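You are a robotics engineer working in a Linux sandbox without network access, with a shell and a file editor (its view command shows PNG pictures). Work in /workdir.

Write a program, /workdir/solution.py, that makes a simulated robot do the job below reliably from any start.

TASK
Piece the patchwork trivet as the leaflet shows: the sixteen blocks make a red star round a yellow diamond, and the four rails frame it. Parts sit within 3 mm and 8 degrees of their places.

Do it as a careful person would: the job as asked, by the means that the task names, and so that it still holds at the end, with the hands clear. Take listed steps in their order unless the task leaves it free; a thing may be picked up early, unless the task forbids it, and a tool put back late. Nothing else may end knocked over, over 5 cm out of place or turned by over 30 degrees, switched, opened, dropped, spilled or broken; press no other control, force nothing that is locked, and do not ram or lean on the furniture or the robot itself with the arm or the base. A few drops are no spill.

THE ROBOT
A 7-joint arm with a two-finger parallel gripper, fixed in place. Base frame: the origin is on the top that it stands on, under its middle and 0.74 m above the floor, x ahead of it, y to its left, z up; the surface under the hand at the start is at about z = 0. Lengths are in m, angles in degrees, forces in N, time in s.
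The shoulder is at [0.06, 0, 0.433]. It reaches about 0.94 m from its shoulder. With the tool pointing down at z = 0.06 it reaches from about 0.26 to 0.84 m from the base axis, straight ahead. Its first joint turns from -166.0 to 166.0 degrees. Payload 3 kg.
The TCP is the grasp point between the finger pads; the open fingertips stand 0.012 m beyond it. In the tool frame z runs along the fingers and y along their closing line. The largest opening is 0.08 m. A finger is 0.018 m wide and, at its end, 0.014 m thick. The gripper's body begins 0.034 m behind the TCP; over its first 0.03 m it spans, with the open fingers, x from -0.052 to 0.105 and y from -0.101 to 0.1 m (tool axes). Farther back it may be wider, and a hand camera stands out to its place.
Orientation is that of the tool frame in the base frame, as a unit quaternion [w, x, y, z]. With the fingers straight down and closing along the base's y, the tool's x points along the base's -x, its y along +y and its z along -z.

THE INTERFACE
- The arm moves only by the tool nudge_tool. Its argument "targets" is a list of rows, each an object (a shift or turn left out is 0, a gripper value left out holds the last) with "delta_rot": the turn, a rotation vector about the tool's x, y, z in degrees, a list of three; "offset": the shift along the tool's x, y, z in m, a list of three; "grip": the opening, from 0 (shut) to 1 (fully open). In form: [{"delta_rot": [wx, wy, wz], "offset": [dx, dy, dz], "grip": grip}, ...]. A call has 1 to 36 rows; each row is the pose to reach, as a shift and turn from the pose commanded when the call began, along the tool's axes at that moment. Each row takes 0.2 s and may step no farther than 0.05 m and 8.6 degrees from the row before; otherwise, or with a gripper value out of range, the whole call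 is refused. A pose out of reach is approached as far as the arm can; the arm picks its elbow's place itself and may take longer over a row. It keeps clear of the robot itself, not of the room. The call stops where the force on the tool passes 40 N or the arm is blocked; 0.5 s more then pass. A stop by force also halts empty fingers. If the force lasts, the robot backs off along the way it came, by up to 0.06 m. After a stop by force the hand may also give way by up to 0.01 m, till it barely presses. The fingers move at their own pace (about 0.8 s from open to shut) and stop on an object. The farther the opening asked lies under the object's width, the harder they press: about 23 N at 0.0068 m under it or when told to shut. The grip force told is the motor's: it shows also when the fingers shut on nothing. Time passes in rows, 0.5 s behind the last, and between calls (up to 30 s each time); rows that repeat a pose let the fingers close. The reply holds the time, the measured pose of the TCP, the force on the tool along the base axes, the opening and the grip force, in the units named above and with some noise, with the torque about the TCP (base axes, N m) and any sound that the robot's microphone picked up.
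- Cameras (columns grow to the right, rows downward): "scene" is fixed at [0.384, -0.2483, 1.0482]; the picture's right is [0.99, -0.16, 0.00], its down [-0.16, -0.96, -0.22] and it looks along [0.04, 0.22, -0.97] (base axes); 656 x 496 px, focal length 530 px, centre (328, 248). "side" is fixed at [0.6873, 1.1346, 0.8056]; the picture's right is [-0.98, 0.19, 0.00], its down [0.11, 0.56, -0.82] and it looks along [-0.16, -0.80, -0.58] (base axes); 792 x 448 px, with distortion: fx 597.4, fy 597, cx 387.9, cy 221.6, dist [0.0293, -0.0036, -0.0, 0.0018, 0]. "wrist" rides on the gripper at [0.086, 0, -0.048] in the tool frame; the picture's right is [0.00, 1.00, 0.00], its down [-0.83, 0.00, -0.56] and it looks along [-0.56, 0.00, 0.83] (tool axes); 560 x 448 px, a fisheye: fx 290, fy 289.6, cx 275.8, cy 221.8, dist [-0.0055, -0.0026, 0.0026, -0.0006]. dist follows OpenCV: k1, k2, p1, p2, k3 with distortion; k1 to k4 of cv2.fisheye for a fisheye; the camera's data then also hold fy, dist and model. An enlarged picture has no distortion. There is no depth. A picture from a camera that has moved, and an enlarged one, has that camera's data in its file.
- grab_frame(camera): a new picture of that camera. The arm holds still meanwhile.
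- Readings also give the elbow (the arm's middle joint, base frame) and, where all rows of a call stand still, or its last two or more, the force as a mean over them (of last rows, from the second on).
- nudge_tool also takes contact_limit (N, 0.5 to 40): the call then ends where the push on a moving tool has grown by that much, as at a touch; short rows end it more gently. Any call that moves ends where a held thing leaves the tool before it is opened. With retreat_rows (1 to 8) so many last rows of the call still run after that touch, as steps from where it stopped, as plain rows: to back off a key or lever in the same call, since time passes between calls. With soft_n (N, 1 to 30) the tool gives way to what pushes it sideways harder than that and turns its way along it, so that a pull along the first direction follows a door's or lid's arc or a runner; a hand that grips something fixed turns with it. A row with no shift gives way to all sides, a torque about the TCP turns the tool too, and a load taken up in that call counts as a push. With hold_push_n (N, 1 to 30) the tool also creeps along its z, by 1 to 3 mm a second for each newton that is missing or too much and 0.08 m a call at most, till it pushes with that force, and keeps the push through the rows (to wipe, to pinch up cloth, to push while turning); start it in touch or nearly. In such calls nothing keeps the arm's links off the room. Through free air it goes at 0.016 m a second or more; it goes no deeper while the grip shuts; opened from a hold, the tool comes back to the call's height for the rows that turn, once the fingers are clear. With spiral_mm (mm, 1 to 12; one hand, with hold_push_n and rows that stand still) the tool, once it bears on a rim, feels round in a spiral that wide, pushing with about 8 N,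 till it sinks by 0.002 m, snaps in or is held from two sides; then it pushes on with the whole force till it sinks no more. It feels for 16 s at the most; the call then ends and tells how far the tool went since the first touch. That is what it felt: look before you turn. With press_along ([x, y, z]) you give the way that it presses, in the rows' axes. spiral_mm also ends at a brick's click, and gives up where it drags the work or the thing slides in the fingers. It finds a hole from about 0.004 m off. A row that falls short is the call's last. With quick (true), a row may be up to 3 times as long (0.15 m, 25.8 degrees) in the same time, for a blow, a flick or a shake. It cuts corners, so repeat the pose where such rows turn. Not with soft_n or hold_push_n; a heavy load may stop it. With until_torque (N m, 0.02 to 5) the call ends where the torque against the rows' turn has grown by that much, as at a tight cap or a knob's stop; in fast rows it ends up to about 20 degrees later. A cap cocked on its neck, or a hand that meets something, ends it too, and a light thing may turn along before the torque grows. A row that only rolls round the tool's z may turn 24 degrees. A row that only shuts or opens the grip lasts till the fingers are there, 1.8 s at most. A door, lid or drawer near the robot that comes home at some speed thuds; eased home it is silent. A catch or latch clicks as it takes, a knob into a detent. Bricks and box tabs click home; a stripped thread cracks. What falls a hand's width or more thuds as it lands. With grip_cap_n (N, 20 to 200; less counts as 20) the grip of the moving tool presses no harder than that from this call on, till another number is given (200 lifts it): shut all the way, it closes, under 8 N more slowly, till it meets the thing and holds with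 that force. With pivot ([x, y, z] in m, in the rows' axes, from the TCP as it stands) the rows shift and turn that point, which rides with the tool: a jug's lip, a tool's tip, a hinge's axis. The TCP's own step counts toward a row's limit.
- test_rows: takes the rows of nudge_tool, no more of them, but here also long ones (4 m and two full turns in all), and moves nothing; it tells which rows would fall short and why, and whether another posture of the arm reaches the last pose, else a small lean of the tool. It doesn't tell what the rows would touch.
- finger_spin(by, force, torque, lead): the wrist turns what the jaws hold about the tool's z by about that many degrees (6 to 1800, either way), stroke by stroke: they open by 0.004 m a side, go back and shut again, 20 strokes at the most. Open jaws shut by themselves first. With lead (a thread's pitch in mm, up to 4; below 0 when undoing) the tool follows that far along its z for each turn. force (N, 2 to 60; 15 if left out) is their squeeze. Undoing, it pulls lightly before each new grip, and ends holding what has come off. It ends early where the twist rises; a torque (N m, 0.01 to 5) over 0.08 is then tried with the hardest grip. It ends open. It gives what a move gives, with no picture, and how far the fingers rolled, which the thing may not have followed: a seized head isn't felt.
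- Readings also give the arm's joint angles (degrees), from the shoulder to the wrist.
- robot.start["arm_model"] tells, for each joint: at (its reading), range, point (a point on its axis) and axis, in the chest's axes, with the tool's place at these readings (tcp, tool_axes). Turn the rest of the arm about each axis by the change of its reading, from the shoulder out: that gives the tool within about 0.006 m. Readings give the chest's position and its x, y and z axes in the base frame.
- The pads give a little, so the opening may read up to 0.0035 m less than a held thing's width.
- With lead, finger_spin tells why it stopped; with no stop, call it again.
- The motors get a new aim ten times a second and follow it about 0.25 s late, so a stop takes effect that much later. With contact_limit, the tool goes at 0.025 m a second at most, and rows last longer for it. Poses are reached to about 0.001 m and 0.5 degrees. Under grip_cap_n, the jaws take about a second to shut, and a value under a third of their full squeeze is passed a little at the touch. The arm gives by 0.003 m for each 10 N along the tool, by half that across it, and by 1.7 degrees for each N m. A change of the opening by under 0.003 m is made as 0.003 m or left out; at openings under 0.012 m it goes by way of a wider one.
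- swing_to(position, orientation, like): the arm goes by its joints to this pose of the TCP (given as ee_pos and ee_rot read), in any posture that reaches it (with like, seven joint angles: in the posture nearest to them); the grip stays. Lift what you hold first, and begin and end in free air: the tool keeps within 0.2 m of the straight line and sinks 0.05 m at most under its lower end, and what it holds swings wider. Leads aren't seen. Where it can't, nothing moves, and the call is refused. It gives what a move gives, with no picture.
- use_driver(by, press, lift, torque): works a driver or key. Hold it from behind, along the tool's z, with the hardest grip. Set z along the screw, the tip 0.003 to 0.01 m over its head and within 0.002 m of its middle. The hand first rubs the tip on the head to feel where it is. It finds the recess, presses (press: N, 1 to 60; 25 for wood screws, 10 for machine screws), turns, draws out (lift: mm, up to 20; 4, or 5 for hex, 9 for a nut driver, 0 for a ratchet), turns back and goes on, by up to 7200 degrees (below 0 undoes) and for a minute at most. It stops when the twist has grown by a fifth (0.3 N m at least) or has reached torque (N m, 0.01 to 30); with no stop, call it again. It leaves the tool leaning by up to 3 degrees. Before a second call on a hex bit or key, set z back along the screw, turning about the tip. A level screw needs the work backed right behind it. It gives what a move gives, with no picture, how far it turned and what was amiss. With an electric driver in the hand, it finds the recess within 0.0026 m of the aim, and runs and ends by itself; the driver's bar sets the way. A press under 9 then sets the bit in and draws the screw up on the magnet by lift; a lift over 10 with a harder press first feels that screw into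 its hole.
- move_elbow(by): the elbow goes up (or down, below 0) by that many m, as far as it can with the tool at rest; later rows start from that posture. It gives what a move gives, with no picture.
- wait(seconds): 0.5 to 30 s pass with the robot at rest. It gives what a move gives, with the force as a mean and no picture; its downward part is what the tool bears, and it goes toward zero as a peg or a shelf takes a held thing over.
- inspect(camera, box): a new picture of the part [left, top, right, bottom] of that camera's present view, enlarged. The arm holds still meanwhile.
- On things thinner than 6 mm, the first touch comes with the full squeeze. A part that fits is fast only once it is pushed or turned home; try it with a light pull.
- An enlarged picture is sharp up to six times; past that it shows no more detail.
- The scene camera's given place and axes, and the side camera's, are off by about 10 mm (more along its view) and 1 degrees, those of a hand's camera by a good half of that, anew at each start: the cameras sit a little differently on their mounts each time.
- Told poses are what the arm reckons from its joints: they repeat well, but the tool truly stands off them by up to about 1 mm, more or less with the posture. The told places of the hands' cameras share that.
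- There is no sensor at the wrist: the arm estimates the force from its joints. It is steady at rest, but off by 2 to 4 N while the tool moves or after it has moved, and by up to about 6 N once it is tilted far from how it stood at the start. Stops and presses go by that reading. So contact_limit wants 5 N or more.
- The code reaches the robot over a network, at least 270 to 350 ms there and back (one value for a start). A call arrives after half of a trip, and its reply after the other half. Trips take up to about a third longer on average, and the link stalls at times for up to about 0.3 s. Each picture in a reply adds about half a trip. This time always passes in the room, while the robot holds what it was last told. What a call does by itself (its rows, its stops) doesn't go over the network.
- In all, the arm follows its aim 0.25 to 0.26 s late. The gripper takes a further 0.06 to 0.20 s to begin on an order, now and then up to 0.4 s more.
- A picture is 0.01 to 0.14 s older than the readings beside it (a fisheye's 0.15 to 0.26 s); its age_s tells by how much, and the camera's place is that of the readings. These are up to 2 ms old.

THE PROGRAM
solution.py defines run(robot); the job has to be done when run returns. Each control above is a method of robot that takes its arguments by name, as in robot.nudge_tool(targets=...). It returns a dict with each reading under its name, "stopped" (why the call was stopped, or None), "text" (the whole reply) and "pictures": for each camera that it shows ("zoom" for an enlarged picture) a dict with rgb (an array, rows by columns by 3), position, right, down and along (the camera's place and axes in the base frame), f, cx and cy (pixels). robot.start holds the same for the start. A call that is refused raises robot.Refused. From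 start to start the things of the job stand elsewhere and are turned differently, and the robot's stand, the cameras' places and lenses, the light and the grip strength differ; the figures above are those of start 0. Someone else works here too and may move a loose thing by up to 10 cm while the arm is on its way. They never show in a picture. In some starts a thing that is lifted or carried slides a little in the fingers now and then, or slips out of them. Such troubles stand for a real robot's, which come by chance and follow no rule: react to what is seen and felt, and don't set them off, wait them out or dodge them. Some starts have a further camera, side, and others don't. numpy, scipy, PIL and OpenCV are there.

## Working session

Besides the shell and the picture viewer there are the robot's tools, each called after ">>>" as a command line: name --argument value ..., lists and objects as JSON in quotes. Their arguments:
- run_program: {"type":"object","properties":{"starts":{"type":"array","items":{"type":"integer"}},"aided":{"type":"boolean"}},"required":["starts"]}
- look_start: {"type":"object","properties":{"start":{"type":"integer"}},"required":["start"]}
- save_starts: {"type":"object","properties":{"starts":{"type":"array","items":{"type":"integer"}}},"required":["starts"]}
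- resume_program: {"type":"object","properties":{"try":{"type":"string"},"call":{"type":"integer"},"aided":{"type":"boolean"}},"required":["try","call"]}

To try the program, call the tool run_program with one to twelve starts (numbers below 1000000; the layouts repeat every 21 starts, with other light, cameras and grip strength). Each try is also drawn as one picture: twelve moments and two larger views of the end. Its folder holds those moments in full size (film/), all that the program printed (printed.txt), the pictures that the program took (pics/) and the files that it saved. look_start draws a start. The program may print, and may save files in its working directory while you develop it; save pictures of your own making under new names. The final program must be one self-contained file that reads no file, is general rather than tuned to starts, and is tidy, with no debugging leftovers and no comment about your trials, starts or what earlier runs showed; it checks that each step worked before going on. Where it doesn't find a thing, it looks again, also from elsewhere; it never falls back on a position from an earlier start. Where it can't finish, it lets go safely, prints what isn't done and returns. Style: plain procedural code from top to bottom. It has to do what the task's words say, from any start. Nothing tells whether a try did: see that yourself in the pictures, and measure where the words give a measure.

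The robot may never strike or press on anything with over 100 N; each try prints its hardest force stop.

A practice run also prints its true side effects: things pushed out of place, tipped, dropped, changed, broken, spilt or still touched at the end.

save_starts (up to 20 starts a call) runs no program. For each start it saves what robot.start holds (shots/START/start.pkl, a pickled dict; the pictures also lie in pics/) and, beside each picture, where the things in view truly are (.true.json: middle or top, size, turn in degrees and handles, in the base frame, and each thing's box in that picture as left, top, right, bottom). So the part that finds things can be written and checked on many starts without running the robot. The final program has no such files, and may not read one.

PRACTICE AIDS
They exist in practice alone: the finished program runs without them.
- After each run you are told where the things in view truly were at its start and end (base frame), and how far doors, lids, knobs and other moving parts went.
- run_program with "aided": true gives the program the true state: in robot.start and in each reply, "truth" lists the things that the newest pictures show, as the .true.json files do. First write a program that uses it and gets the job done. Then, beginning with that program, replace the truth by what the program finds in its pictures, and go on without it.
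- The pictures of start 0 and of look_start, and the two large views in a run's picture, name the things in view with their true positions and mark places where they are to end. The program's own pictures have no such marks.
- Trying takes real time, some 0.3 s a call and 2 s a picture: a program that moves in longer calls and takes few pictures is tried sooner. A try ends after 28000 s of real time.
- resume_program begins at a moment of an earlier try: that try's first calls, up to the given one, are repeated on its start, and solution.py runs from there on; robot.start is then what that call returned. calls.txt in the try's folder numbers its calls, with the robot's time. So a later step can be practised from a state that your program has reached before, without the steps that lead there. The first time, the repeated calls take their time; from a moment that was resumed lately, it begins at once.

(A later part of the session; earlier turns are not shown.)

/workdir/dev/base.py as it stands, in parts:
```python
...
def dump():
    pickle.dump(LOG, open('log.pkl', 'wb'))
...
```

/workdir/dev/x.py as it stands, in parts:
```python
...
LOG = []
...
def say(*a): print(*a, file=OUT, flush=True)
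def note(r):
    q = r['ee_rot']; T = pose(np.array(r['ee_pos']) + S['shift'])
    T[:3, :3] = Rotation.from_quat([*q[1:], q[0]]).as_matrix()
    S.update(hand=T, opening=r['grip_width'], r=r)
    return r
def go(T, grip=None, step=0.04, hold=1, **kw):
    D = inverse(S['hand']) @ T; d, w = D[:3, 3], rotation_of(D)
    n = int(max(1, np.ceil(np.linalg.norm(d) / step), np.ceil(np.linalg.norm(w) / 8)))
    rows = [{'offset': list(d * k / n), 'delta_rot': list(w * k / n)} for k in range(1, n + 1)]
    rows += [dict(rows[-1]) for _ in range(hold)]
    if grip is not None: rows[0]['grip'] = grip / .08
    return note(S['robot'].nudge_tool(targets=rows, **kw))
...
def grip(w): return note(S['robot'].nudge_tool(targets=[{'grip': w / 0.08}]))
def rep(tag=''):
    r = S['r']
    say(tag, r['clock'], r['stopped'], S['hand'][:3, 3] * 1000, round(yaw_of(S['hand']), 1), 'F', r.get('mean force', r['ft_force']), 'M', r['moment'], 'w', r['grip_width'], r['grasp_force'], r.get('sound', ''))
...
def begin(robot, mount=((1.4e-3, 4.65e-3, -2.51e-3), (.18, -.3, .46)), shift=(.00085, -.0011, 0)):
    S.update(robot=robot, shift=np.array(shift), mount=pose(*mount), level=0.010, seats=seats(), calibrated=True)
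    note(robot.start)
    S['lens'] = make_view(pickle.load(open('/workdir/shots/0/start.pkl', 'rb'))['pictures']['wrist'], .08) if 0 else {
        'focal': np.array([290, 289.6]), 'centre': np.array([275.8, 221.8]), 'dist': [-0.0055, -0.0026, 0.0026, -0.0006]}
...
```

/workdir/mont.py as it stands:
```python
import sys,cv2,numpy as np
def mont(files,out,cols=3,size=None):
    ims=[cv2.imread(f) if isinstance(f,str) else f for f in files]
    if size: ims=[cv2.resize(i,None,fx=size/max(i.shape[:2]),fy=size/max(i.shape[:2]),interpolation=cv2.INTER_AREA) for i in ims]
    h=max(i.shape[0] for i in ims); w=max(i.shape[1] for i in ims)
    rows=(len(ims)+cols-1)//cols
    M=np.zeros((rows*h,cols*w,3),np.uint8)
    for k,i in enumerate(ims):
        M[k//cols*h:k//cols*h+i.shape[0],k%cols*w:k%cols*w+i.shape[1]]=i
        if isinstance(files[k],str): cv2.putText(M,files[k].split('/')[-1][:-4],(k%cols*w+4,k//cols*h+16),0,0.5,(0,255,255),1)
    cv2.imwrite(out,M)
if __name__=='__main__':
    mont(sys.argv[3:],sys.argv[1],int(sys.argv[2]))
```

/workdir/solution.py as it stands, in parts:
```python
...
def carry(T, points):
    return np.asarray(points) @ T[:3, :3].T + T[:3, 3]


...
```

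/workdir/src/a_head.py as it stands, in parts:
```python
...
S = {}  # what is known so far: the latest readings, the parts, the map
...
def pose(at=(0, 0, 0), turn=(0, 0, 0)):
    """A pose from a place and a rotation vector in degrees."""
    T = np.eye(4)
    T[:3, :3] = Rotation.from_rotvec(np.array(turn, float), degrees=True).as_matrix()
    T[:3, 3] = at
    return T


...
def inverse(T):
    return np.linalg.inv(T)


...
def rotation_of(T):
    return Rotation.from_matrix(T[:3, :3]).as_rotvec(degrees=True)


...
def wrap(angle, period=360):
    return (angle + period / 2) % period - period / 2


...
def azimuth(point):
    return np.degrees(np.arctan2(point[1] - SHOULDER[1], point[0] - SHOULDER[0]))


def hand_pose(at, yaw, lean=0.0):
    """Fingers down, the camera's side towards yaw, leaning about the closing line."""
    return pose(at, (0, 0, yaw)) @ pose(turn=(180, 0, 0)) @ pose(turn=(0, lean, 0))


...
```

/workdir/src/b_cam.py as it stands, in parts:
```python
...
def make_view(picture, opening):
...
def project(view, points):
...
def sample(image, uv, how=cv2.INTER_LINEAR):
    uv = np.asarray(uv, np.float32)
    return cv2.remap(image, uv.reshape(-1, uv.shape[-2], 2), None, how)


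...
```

View /workdir/tmp/a.png

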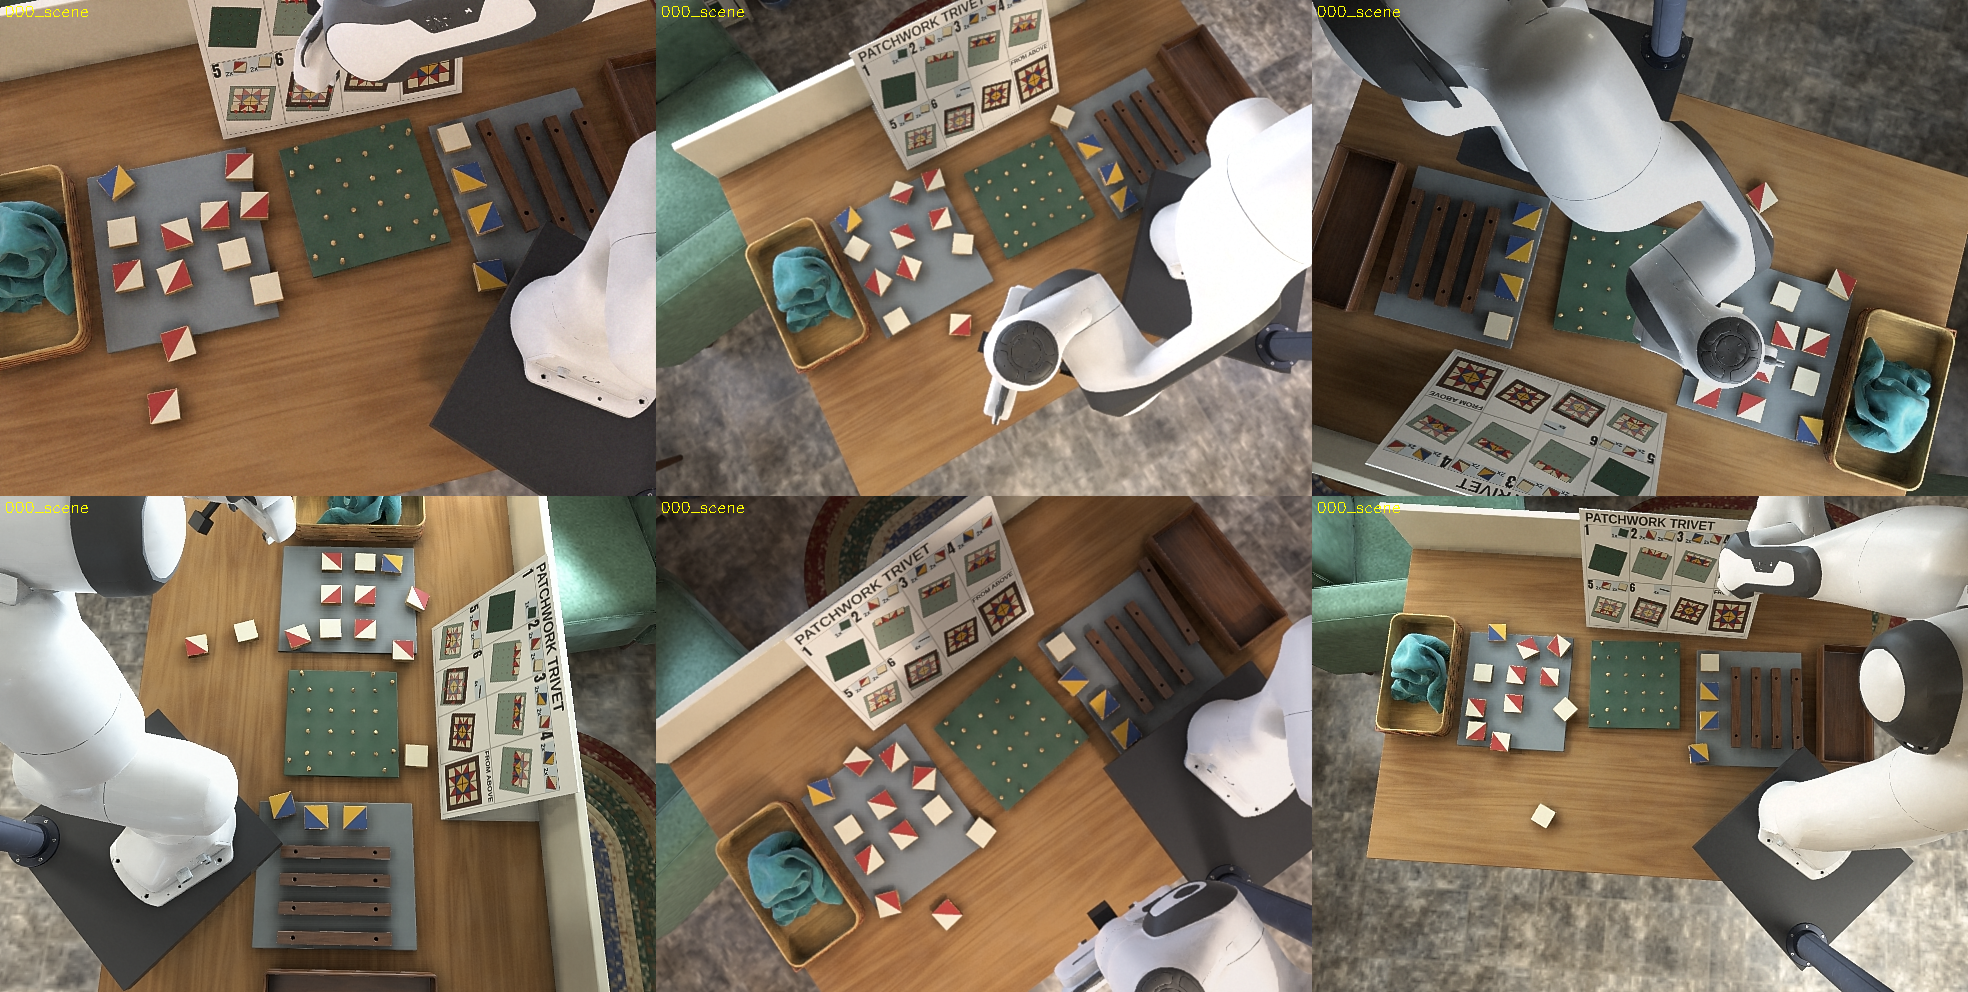

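```bash
cd /workdir; cat > dev/k.py <<'E'

def chain(q):
    """Poses of the seven links and of the tool for joint angles q (..., 7), each relative to the model's own posture."""
    model, T, links = S["arm"], np.eye(4), []
    for i, (point, axis) in enumerate(zip(model["points"], model["axes"])):
        turn = np.zeros((*q.shape[:-1], 4, 4))
        turn[..., :3, :3] = Rotation.from_rotvec(np.radians(q[..., i, None] - model["at"][i]) * axis).as_matrix()
        turn[..., :3, 3], turn[..., 3, 3] = point - turn[..., :3, :3] @ point, 1
        T = T @ turn
        links.append(T)
    return links, T @ model["tool"]
def load_arm(start):
    m = start["arm_model"]; chest = np.array(start["chest position"])
    tool = pose(np.array(m["tcp"]) + chest); tool[:3, :3] = Rotation.from_matrix(np.array(m["tool_axes"]).T).as_matrix()
    axes = np.array(m["axis"]); axes /= np.linalg.norm(axes, axis=1, keepdims=True)
    S["arm"] = dict(points=np.array(m["point"]) + chest, axes=axes, at=np.array(m["at"]), range=np.array(m["range"]), tool=tool)
def ik(T, seed, w=1e-3):
    def f(q):
        D = inverse(T) @ chain(q)[1]
        return np.r_[D[:3, 3] * 1000, rotation_of(D) * 5, (q - seed) * w * np.array([1, 1, 10, 1, 1, 1, .1])]
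    lo, hi = S['arm']['range'].T
    r = least_squares(f, np.clip(seed, lo + 4, hi - 4), bounds=(lo + 3, hi - 3))
    return r.x, np.abs(r.fun[:6]).max()
def quat(T):
    q = Rotation.from_matrix(T[:3, :3]).as_quat(); return [q[3], *q[:3]]
E
cat > dev/t11.py <<'E'
import pickle,sys
src=''.join(open(f'/workdir/src/{n}.py').read() for n in ['a_head','b_cam']); exec(src); exec(open('dev/k.py').read())
np.set_printoptions(precision=0,suppress=True,linewidth=200)
s=pickle.load(open('shots/0/start.pkl','rb')); load_arm(s)
rng=np.random.default_rng(0)
for (x,y),rel,leans in (((.174,-.041),-28,(25,35,45)),((.21,-.058),-19,(15,25,35)),((.23,-.049),-27,(0,15,25))):
  az=azimuth((x,y))
  for yaw,sg in ((az+rel,-1),(az+rel+90,-1),(az+rel+180,1)):
   for lean in leans:
    T=hand_pose((x,y,.03),yaw,sg*lean); sols=[]
    for seed in ([az,0,0,160,0,0,wrap(az+180-yaw+45)-45],[az,20,0,160,150,0,0],[az,20,0,160,-150,0,0],[az+40,20,-40,160,60,0,0],[az-40,20,40,160,-60,0,-100]):
        q,e=ik(T,np.array(seed,float))
        if e<1 and all(np.abs(q-o).max()>15 for o in sols): sols.append(q)
    print((x,y),round(yaw-az),sg*lean,*sols[:3])
E
python dev/t11.py
```

```text
(0.174, -0.041) -28 -25 [ -47.   43.   21.  171.   37.  -10. -196.] [-43.  50.  13. 145. 161. -10.  35.] [ -40.   50.   -0.  145. -159.  -10.  -13.]
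(0.174, -0.041) -28 -35 [ -28.   39.    7.  165.   51.   14. -206.] [-50.  57.  16. 138. 161. -22.  31.] [ -37.   56.   -2.  138. -161.  -22.  -11.]
(0.174, -0.041) -28 -45 [ -26.   39.    1.  161.   35.   27. -195.] [-111.   62.   37.  156.  -73.   56. -123.]
(0.174, -0.041) 62 -25 [ 39.  50.  -6. 155. 126.   1.  45.] [  25.   51.  -18.  149. -161.   -4.  -51.] [103.  67. -32. 165. 112.  50.  89.]
(0.174, -0.041) 62 -35 [ 44.  48.  -7. 166.  58.   3. 116.] [ 25.  56.   0. 144. 143. -17.  21.] [  36.   58.  -22.  142. -161.  -16.  -43.]
(0.174, -0.041) 62 -45 [ 79.  58. -26. 160.  67.  33. 116.] [ 23.  62.   0. 136. 151. -29.  13.] [  43.   66.  -23.  134. -161.  -27.  -39.]
(0.174, -0.041) 152 25 [ -8.  39.   0. 162.  96.  16. -59.] [-38.  42.  -6. 171. -37. -10.  40.] [ 52.  55. -37. 164. 106.  57. -48.]
(0.174, -0.041) 152 35 [-17.  39.   1. 163.  63.  19. -34.] [-59.  41.   8. 166. -41.  11.  39.] [ 43.  55. -38. 160.  91.  60. -45.]
(0.174, -0.041) 152 45 [-26.  39.   1. 161.  35.  27. -15.] [-40.  40.   7. 162.  15.  23.  -2.] [ 36.  57. -38. 155.  79.  66. -42.]
(0.21, -0.058) -19 -15 [ -42.   43.   19.  171.   29.  -20. -192.] [-30.  44.   8. 146. 161.  -5.  36.] [ -35.   44.   -0.  147. -157.   -4.  -18.]
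(0.21, -0.058) -19 -25 [ -29.   38.   13.  165.   48.    2. -206.] [-39.  51.  14. 139. 161. -17.  31.] [ -30.   50.   -3.  139. -161.  -17.  -12.]
(0.21, -0.058) -19 -35 [ -21.   36.    1.  161.   36.   19. -197.] [-45.  58.  17. 131. 161. -29.  28.] [ -28.   56.   -5.  131. -161.  -29.  -11.]
(0.21, -0.058) 71 -15 [ 25.  46. -14. 151. 161.   4. -17.] [ -25.   37.   -0.  159. -129.   19. -125.] [ 87.  64. -34. 164. 123.  42.  60.]
(0.21, -0.058) 71 -25 [ 19.  46.  -1. 169.  43. -18. 110.] [ 34.  51.  -8. 150. 132.  -4.  26.] [  28.   51.  -23.  145. -161.   -6.  -59.]
(0.21, -0.058) 71 -35 [ 47.  48. -15. 165.  47.   2. 116.] [ 24.  56.  -0. 143. 132. -20.  24.] [  40.   60.  -27.  138. -161.  -17.  -51.]
(0.21, -0.058) 161 15 [ -4.  39.  -0. 157. 114.  10. -79.] [-22.  42. -11. 171. -29. -20.  35.] [ 55.  53. -38. 163. 112.  48. -55.]
(0.21, -0.058) 161 25 [ -9.  37.   1. 161.  74.  13. -45.] [-49.  39.   2. 163. -60.   5.  54.] [ 47.  52. -38. 160.  95.  50. -49.]
(0.21, -0.058) 161 35 [-21.  36.   1. 161.  36.  19. -17.] [-46.  37.  10. 163. -15.  16.  19.] [ 40.  53. -38. 156.  81.  55. -44.]
(0.23, -0.049) -27 0 [  3.  39.  -7. 155. 161.  14.  60.] [ -36.   39.    7.  155. -161.   14.   -6.] [ 57.  49. -31. 162. 137.  35. 116.]
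(0.23, -0.049) -27 -15 [ -28.   40.    0.  171.  -14.  -17. -152.] [-30.  45.  11. 144. 161.  -6.  41.] [ -33.   44.   -0.  145. -151.   -6.  -19.]
(0.23, -0.049) -27 -25 [ -25.   37.   12.  162.   55.    6. -206.] [-40.  51.  16. 137. 161. -19.  36.] [ -30.   50.   -1.  137. -161.  -19.   -7.]
(0.23, -0.049) 63 0 [  3.  39.  -7. 155. 161.  14. -30.] [ -36.   39.    7.  155. -161.   14.  -96.] [ 71.  56. -36. 164. 135.  44.  38.]
(0.23, -0.049) 63 -15 [  4.  45.   2. 171.  26. -27. 116.] [ 25.  46. -11. 149. 152.   1.  -3.] [  12.   44.  -16.  147. -161.   -0.  -67.]
(0.23, -0.049) 63 -25 [ 25.  44.  -2. 165.  55. -10. 103.] [ 24.  49.  -1. 148. 122. -10.  35.] [  29.   52.  -23.  141. -161.  -11.  -56.]
(0.23, -0.049) 153 0 [   3.   39.   -7.  155.  161.   14. -121.] [ 71.  56. -36. 164. 135.  44. -52.] [ -51.   40.   14.  157. -150.   18. -206.]
(0.23, -0.049) 153 15 [ -1.  38.  -0. 157. 109.  11. -68.] [-26.  40.  -3. 170. -20. -17.  33.] [ 55.  52. -38. 161. 110.  47. -49.]
(0.23, -0.049) 153 25 [ -8.  36.   1. 160.  72.  15. -38.] [-48.  39.   6. 163. -49.   5.  51.] [ 47.  51. -38. 158.  94.  50. -44.]
```

```bash
cd /workdir; cat > dev/e7.py <<'E'
def far(cam, half, tag):
    pic = S['robot'].start['pictures'][cam]
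    c = np.array([pic['right'], pic['down'], pic['along']]) @ (carry(S['hand'], (0, 0, -.1)) - pic['position'])
    u, v = c[:2] / c[2] * pic['f'] + (pic['cx'], pic['cy']); h = half * pic['f'] / c[2]
    pic = S['robot'].inspect(camera=cam, box=[int(u - h), int(v - h), int(u + h), int(v + h)])['pictures']['zoom']
    LOG.append(dict(pic=pic, tag=tag, r={k: v for k, v in S['r'].items() if k != 'pictures'}))
def swing(T, seed):
    q, e = ik(T, np.array(seed, float))
    try:
        r = note(S['robot'].swing_to(position=list(T[:3, 3] - S['shift']), orientation=quat(T), like=list(q)))
        say('swing', q.round(), round(e, 1), r['joint angles'], r['clock'], r['stopped'], (S['hand'][:3, 3] - T[:3, 3]) * 1000, rotation_of(inverse(T) @ S['hand']))
        S['text'] = r['text']
    except S['robot'].Refused as err: say('refused', q.round(), round(e, 1), err)
def run(robot):
    begin(robot); load_arm(robot.start)
    side = robot.start['pictures']['side']
    a = np.array(side['along']); r = np.array(side['right']); d = np.array(side['down'])
    P = np.array(side['position']) + a * .95 + d * .03
    # tool z along the picture's down, x to the right, then y to the right
    for X, tag in ((r, 'x'), (-a, 'y')):
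        T = pose(P); T[:3, :3] = Rotation.from_matrix(np.column_stack([X, np.cross(d, X), d])).as_matrix()
        swing(T, S['r']['joint angles']); far('side', .17, tag)
    say(S['text'])
    swing(hand_pose((.45, 0, .2), 180), [0, 0, 0, 130, 0, 50, 0])
    swing(hand_pose((.35, 0, .15), 0), [0, 0, 0, 130, 0, 50, -180])
    for yaw, j7 in ((0, -180), (180, 0)):
      for x, lean in ((.24, 0), (.22, 0), (.2, 0), (.2, 10), (.185, 15), (.175, 18)) if yaw == 0 else ((.26, 0), (.22, 35), (.2, 45), (.18, 55)):
        T = hand_pose((x, .03, .05), yaw, lean * (1 if yaw else -1))
        if yaw == 0: seed = [10, 40, 0, 150, 150, 0, 20]
        else: seed = [10, 40, 0, 160, 0, 20, 0]
        say(yaw, x, lean); swing(T, seed)
      far('side', .25, 'near')
      go(pose((.1, 0, .08)) @ S['hand'])
    swing(hand_pose((.45, 0, .2), 180), [0, 0, 0, 130, 0, 50, 0])
    # slide the board by pressing on it
    B = pose((.4204, .0423, .011), (0, 0, 52.38))
    P = carry(B, (0, 0, 0))
    go(hand_pose(P + (0, 0, .03), 142.4), grip=0, hold=4)
    go(hand_pose(P + (0, 0, .005), 142.4), contact_limit=8, step=.003, hold=0); rep('touch')
    note(robot.nudge_tool(targets=[{}] * 8 + [{'offset': [.0008 * k, 0, 0]} for k in range(1, 11)], hold_push_n=15)); rep('drag')
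    rel((0, 0, .04)); grip(.08)
    pickle.dump(LOG, open('log.pkl', 'wb'))
E
cat src/[a-e]_*.py dev/x.py dev/k.py dev/e7.py > solution.py
```

```text
(no output)
```

>>> run_program --starts '[0]'

```text
start 0: the program ran to its end; ended at 58 s after 26 calls; force stops 0; side effects: none; picture: runs/012_start0/film.png
truly, at the start (base frame, m): trivet backboard middle [0.421, 0.043, 0.013], turned 52.0 degrees; cream quilt block middle [0.741, 0.249, 0.015], turned 134.0 degrees; red and cream quilt block middle [0.431, 0.301, 0.007], turned -129.0 degrees; red and cream quilt block middle [0.688, 0.302, 0.015], turned 135.0 degrees; cream quilt block middle [0.567, 0.182, 0.015], turned -132.0 degrees; red and cream quilt block middle [0.734, 0.136, 0.015], turned -44.0 degrees; blue and yellow quilt block middle [0.283, -0.102, 0.015], turned -42.0 degrees; blue and yellow quilt block middle [0.794, 0.196, 0.015], turned 133.0 degrees; red and cream quilt block middle [0.628, 0.242, 0.015], turned 46.0 degrees; red and cream quilt block middle [0.681, 0.189, 0.015], turned 42.0 degrees; blue and yellow quilt block middle [0.336, -0.155, 0.015], turned 45.0 degrees; blue and yellow quilt block middle [0.23, -0.049, 0.015], turned -43.0 degrees; red and cream quilt block middle [0.684, 0.048, 0.015], turned -76.0 degrees; cream quilt block middle [0.437, -0.196, 0.013], turned -41.0 degrees; red and cream quilt block middle [0.612, -0.018, 0.007], turned -19.0 degrees; red and cream quilt block middle [0.487, 0.389, 0.007], turned 9.0 degrees
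truly, at the end (base frame, m): trivet backboard middle [0.417, 0.047, 0.013], turned 52.0 degrees; cream quilt block middle [0.741, 0.249, 0.015], turned 134.0 degrees; red and cream quilt block middle [0.431, 0.301, 0.007], turned -129.0 degrees; red and cream quilt block middle [0.688, 0.302, 0.015], turned 135.0 degrees; cream quilt block middle [0.567, 0.182, 0.015], turned -132.0 degrees; red and cream quilt block middle [0.734, 0.136, 0.015], turned -44.0 degrees; blue and yellow quilt block middle [0.283, -0.102, 0.015], turned -42.0 degrees; blue and yellow quilt block middle [0.794, 0.196, 0.015], turned 133.0 degrees; red and cream quilt block middle [0.628, 0.242, 0.015], turned 46.0 degrees; red and cream quilt block middle [0.681, 0.189, 0.015], turned 42.0 degrees; blue and yellow quilt block middle [0.336, -0.155, 0.015], turned 45.0 degrees; blue and yellow quilt block middle [0.23, -0.049, 0.015], turned -43.0 degrees; red and cream quilt block middle [0.684, 0.048, 0.015], turned -76.0 degrees; cream quilt block middle [0.437, -0.196, 0.013], turned -41.0 degrees; red and cream quilt block middle [0.612, -0.018, 0.007], turned -19.0 degrees; red and cream quilt block middle [0.487, 0.389, 0.007], turned 9.0 degrees
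```

```bash
cd /workdir; cut -c1-420 runs/012_start0/out.txt; ls runs/012_start0/pics | grep png
```

```text
swing [ 37.  24.   2. 121.  73.  22. -17.] 0.0 [37.8, 24.2, 1.5, 121.2, 73.8, 22.2, -17.2] 2.7 None [-0.33  0.31 -0.24] [-0.04  0.18  0.15]
swing [ 38.  24.   1. 121.  74.  22.  73.] 0.0 [37.9, 24.2, 1.4, 121.2, 73.8, 22.1, 72.7] 6.4 None [ 0.07 -0.09 -0.44] [ 0.08 -0.07 -0.06]
clock: 6.4
ee_pos: [0.5418, 0.3899, 0.2339]
ee_rot: [-0.192, 0.735, 0.607, 0.232]
ft_force: [1.1, -0.9, 1.5]
moment: [-0.06, 0.11, 0.13]
grip_width: 0.0799
grasp_force: 0.1
joint angles: [37.9, 24.2, 1.4, 121.2, 73.8, 22.1, 72.7]
elbow: [0.2201, 0.127, 0.6881]
chest position: [-0.0002, 0.0002, 0.4331]
chest axes: [[1.0, 0.0, 0.0], [0.0, 1.0, 0.0], [0.0, 0.0, 1.0]]
swing [ -0.   3.  -0. 158.  -0.  19.  -0.] 0.0 [2.7, 2.9, -2.4, 158.3, 0.7, 18.7, -0.2] 9.8 None [-0.65 -0.1   0.7 ] [-0.11 -0.11  0.23]
swing [  26.    7.  -15.  171.   37.    3. -206.] 1.3 [20.5, 6.3, -10.7, 172.0, 32.6, 2.2, -202.6] 15.6 None [ 0.15 -0.3   0.3 ] [ 0.   -0.    0.11]
0 0.24 0
swing [ 26.  34.  -6. 156. 161.  10.  40.] 0.0 [26.8, 34.1, -5.8, 155.8, 161.1, 10.2, 40.6] 22.4 None [-0.75  0.   -0.1 ] [ 0.   -0.11 -0.  ]
0 0.22 0
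swing [ 32.  34.  -8. 159. 161.  13.  44.] 0.0 [32.2, 34.2, -7.7, 158.9, 161.0, 13.5, 44.4] 23.7 None [-0.45  0.   -0.4 ] [ 0.   -0.11 -0.  ]
0 0.2 0
refused [ 38.  35. -10. 162. 161.  17.  48.] 0.0 it found no way there; nothing moved
0 0.2 10
swing [ 26.  36.   1. 158. 142.   7.  65.] 0.0 [26.8, 36.1, 0.5, 158.0, 143.1, 6.7, 63.7] 25.7 None [-0.35 -0.2   0.  ] [-0.22  0.24  0.13]
0 0.185 15
refused [  9.  40.   7. 153. 161.  -2.  34.] 0.0 it found no way there; nothing moved
0 0.175 18
refused [  7.  42.   8. 152. 161.  -4.  33.] 0.0 it found no way there; nothing moved
180 0.26 0
swing [-10.  41.  22. 171.  29. -30. -18.] 13.7 [62.5, 38.2, -25.4, 159.5, 133.3, 21.2, -93.2] 33.4 None [0.45 0.   0.1 ] [ 0.11 -0.11  0.11]
180 0.22 35
swing [ 11.  31.   1. 164.  18.  20.  -8.] 0.0 [10.3, 30.9, 1.1, 164.6, 18.2, 19.6, -8.0] 37.2 None [-0.15 -0.2   0.  ] [-0.15 -0.2  -0.29]
180 0.2 45
swing [  9.  34.   0. 161.  12.  31.  -4.] 0.0 [9.2, 33.5, 0.3, 161.0, 12.7, 30.7, -4.3] 38.6 None [-0.05 -0.1   0.  ] [ 0.09  0.03 -0.21]
180 0.18 55
swing [  8.  38.   0. 157.  10.  41.  -3.] 0.0 [7.5, 37.5, 0.7, 157.2, 9.8, 40.2, -2.8] 39.9 None [-0.45 -0.2  -0.1 ] [-0.15 -0.23 -0.21]
swing [ -0.   3.  -0. 158.  -0.  19.  -0.] 0.0 [1.1, 3.1, -0.9, 158.0, 0.5, 19.0, -0.1] 44.4 None [ 0.05 -0.1   0.2 ] [-0.11  0.11  0.23]
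touch 49.7 stopped in row 9: the force on the tool changed by as much as was asked; the commanded pose now lies on the row's line, as far along as the tool got [420.55  42.5   23.2 ] 142.6 F [0.5, -0.2, 0.9] M [0.04, 0.05, -0.01] w 0.0 17.6 
drag 54.2 None [416.95  45.9   23.3 ] 142.7 F [1.1, -3.3, 17.9] M [0.27, 0.07, 0.05] w 0.0 18.3 
000_scene.png
000_side.png
000_wrist.png
002_zoom.png
005_zoom.png
016_zoom.png
024_zoom.png
```

```bash
cd /workdir; cat > dev/t12.py <<'E'
import pickle,sys
src=''.join(open(f'/workdir/src/{n}.py').read() for n in ['a_head','b_cam']); exec(src)
L=pickle.load(open('runs/012_start0/log.pkl','rb')); S['mount']=np.eye(4)
ims=[]
for l,ax in zip(L[:2],(0,1)):
    v=make_view(l['pic'],.08); r=l['r']; q=r['ee_rot']; T=pose(r['ee_pos']); T[:3,:3]=Rotation.from_quat([*q[1:],q[0]]).as_matrix()
    a,z=np.meshgrid(np.arange(-160,160,.4),np.arange(-280,40,.4)); P=np.zeros((*a.shape,3)); P[...,ax]=a/1000; P[...,2]=z/1000
    im=sample(v['rgb'],project(v,carry(T,P))).copy()
    for k in range(-160,161,20):
        u=int((k+160)/.4); cv2.line(im,(u,0),(u,799),(0,255,0) if k else (255,0,0),1); cv2.putText(im,str(k),(u+1,795),0,.35,(255,255,0))
    for k in range(-280,41,20):
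        u=int((k+280)/.4); cv2.line(im,(0,u),(799,u),(0,255,0) if k else (255,0,0),1); cv2.putText(im,str(k),(0,u-2),0,.35,(255,255,0))
    ims.append(im)
cv2.imwrite('tmp/a.png',np.hstack(ims)[...,::-1])
E
python dev/t12.py; python mont.py tmp/b.png 2 runs/012_start0/pics/016_zoom.png runs/012_start0/pics/024_zoom.png
```

```text
(no output)
```

View /workdir/tmp/a.png

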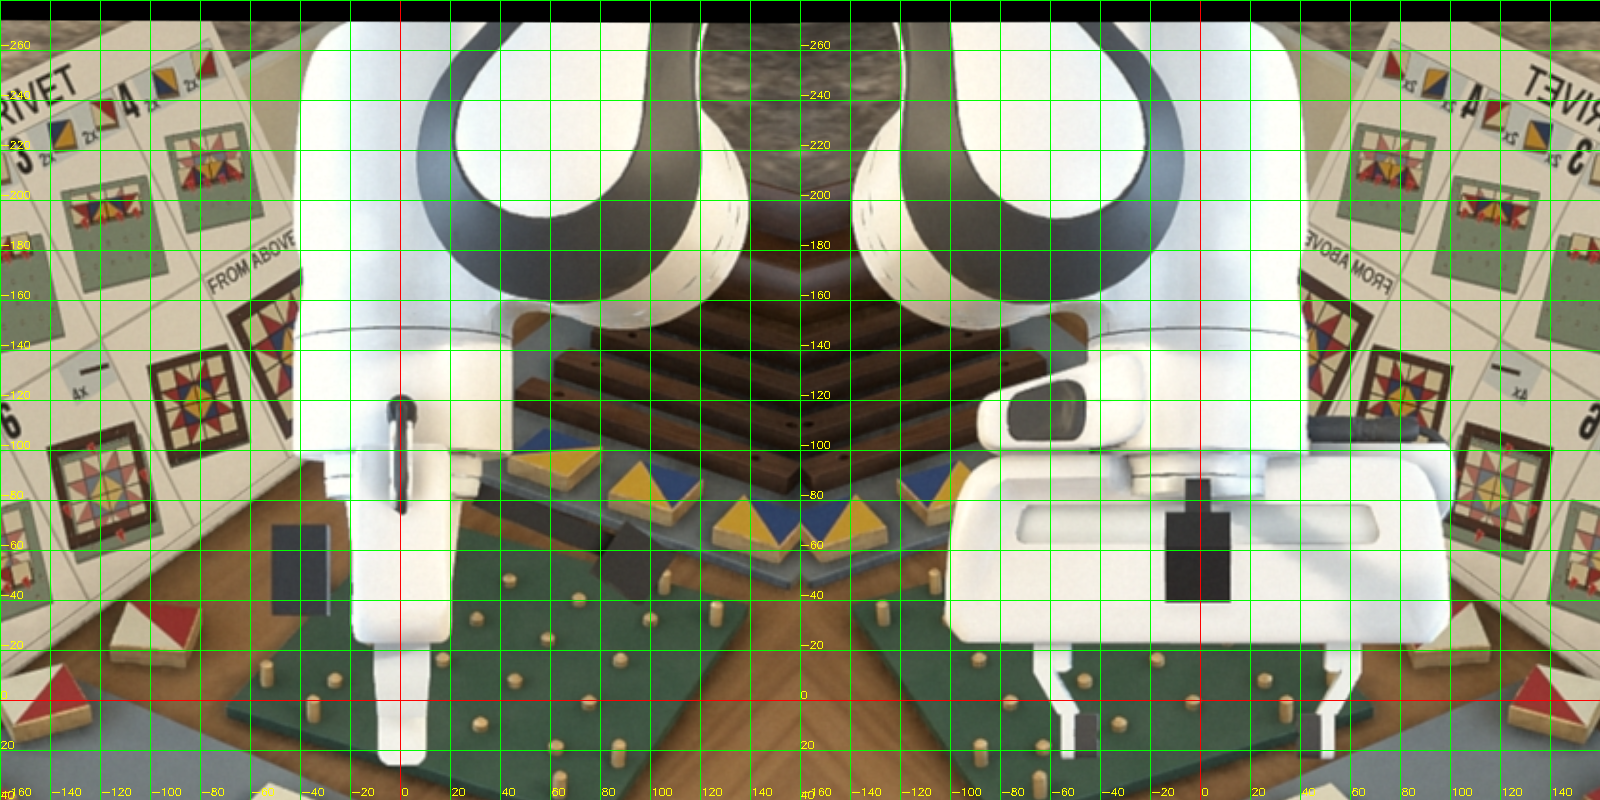

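View /workdir/tmp/b.png

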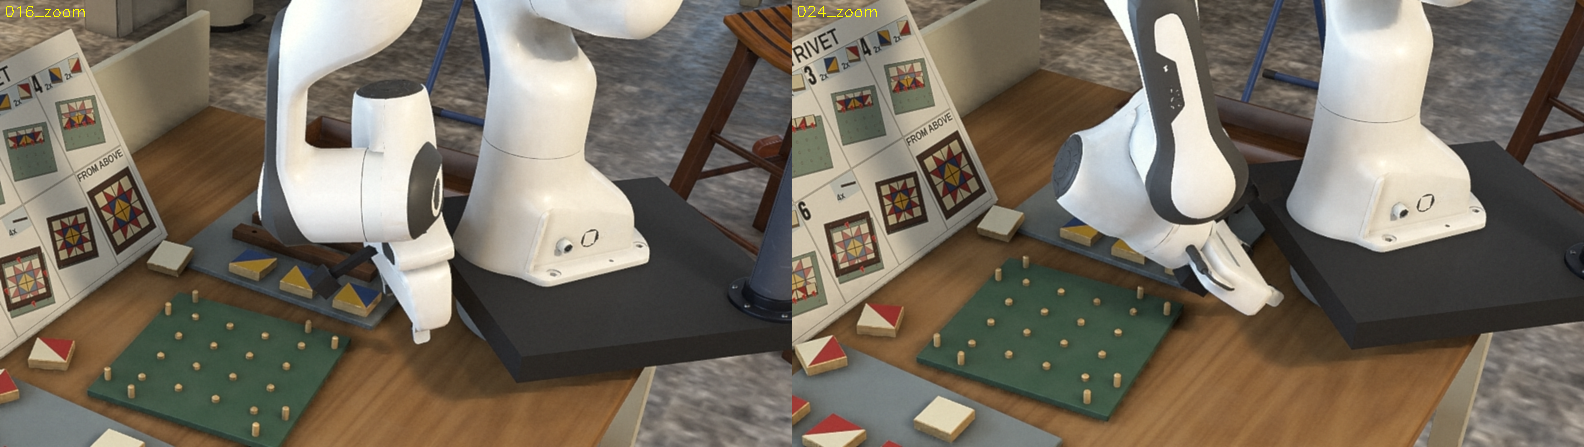

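```bash
cd /workdir; cat > dev/t13.py <<'E'
import pickle,sys
src=''.join(open(f'/workdir/src/{n}.py').read() for n in ['a_head','b_cam']); exec(src)
S['mount']=np.eye(4)
ims=[]
for st in range(21):
    s=pickle.load(open(f'shots/{st}/start.pkl','rb'))
    v=make_view(s['pictures']['scene'],.08)
    x,y=np.meshgrid(np.arange(-.05,.35,.002),np.arange(.3,-.3,-.002)); P=np.stack([x,y,0*x+.1],-1)
    im=sample(v['rgb'],project(v,P)).copy()
    f=lambda x,y:(int((x+.05)/.002),int((.3-y)/.002))
    cv2.rectangle(im,f(-.2,.21),f(.155,-.135),(0,255,0),1); cv2.putText(im,str(st),(2,15),0,.5,(255,255,0),2)
    ims.append(im[:300,:200])
    print(s['chest position'][2],end=' ')
cv2.imwrite('tmp/a.png',np.vstack([np.hstack(ims[i:i+7]) for i in (0,7,14)])[...,::-1])
E
python dev/t13.py
```

```text
0.4331 0.4329 0.4331 0.4331 0.4331 0.4332 0.433 0.4332 0.4329 0.4329 0.433 0.4331 0.4329 0.4331 0.4331 0.4332 0.4329 0.433 0.433 0.4329 0.4329 
```

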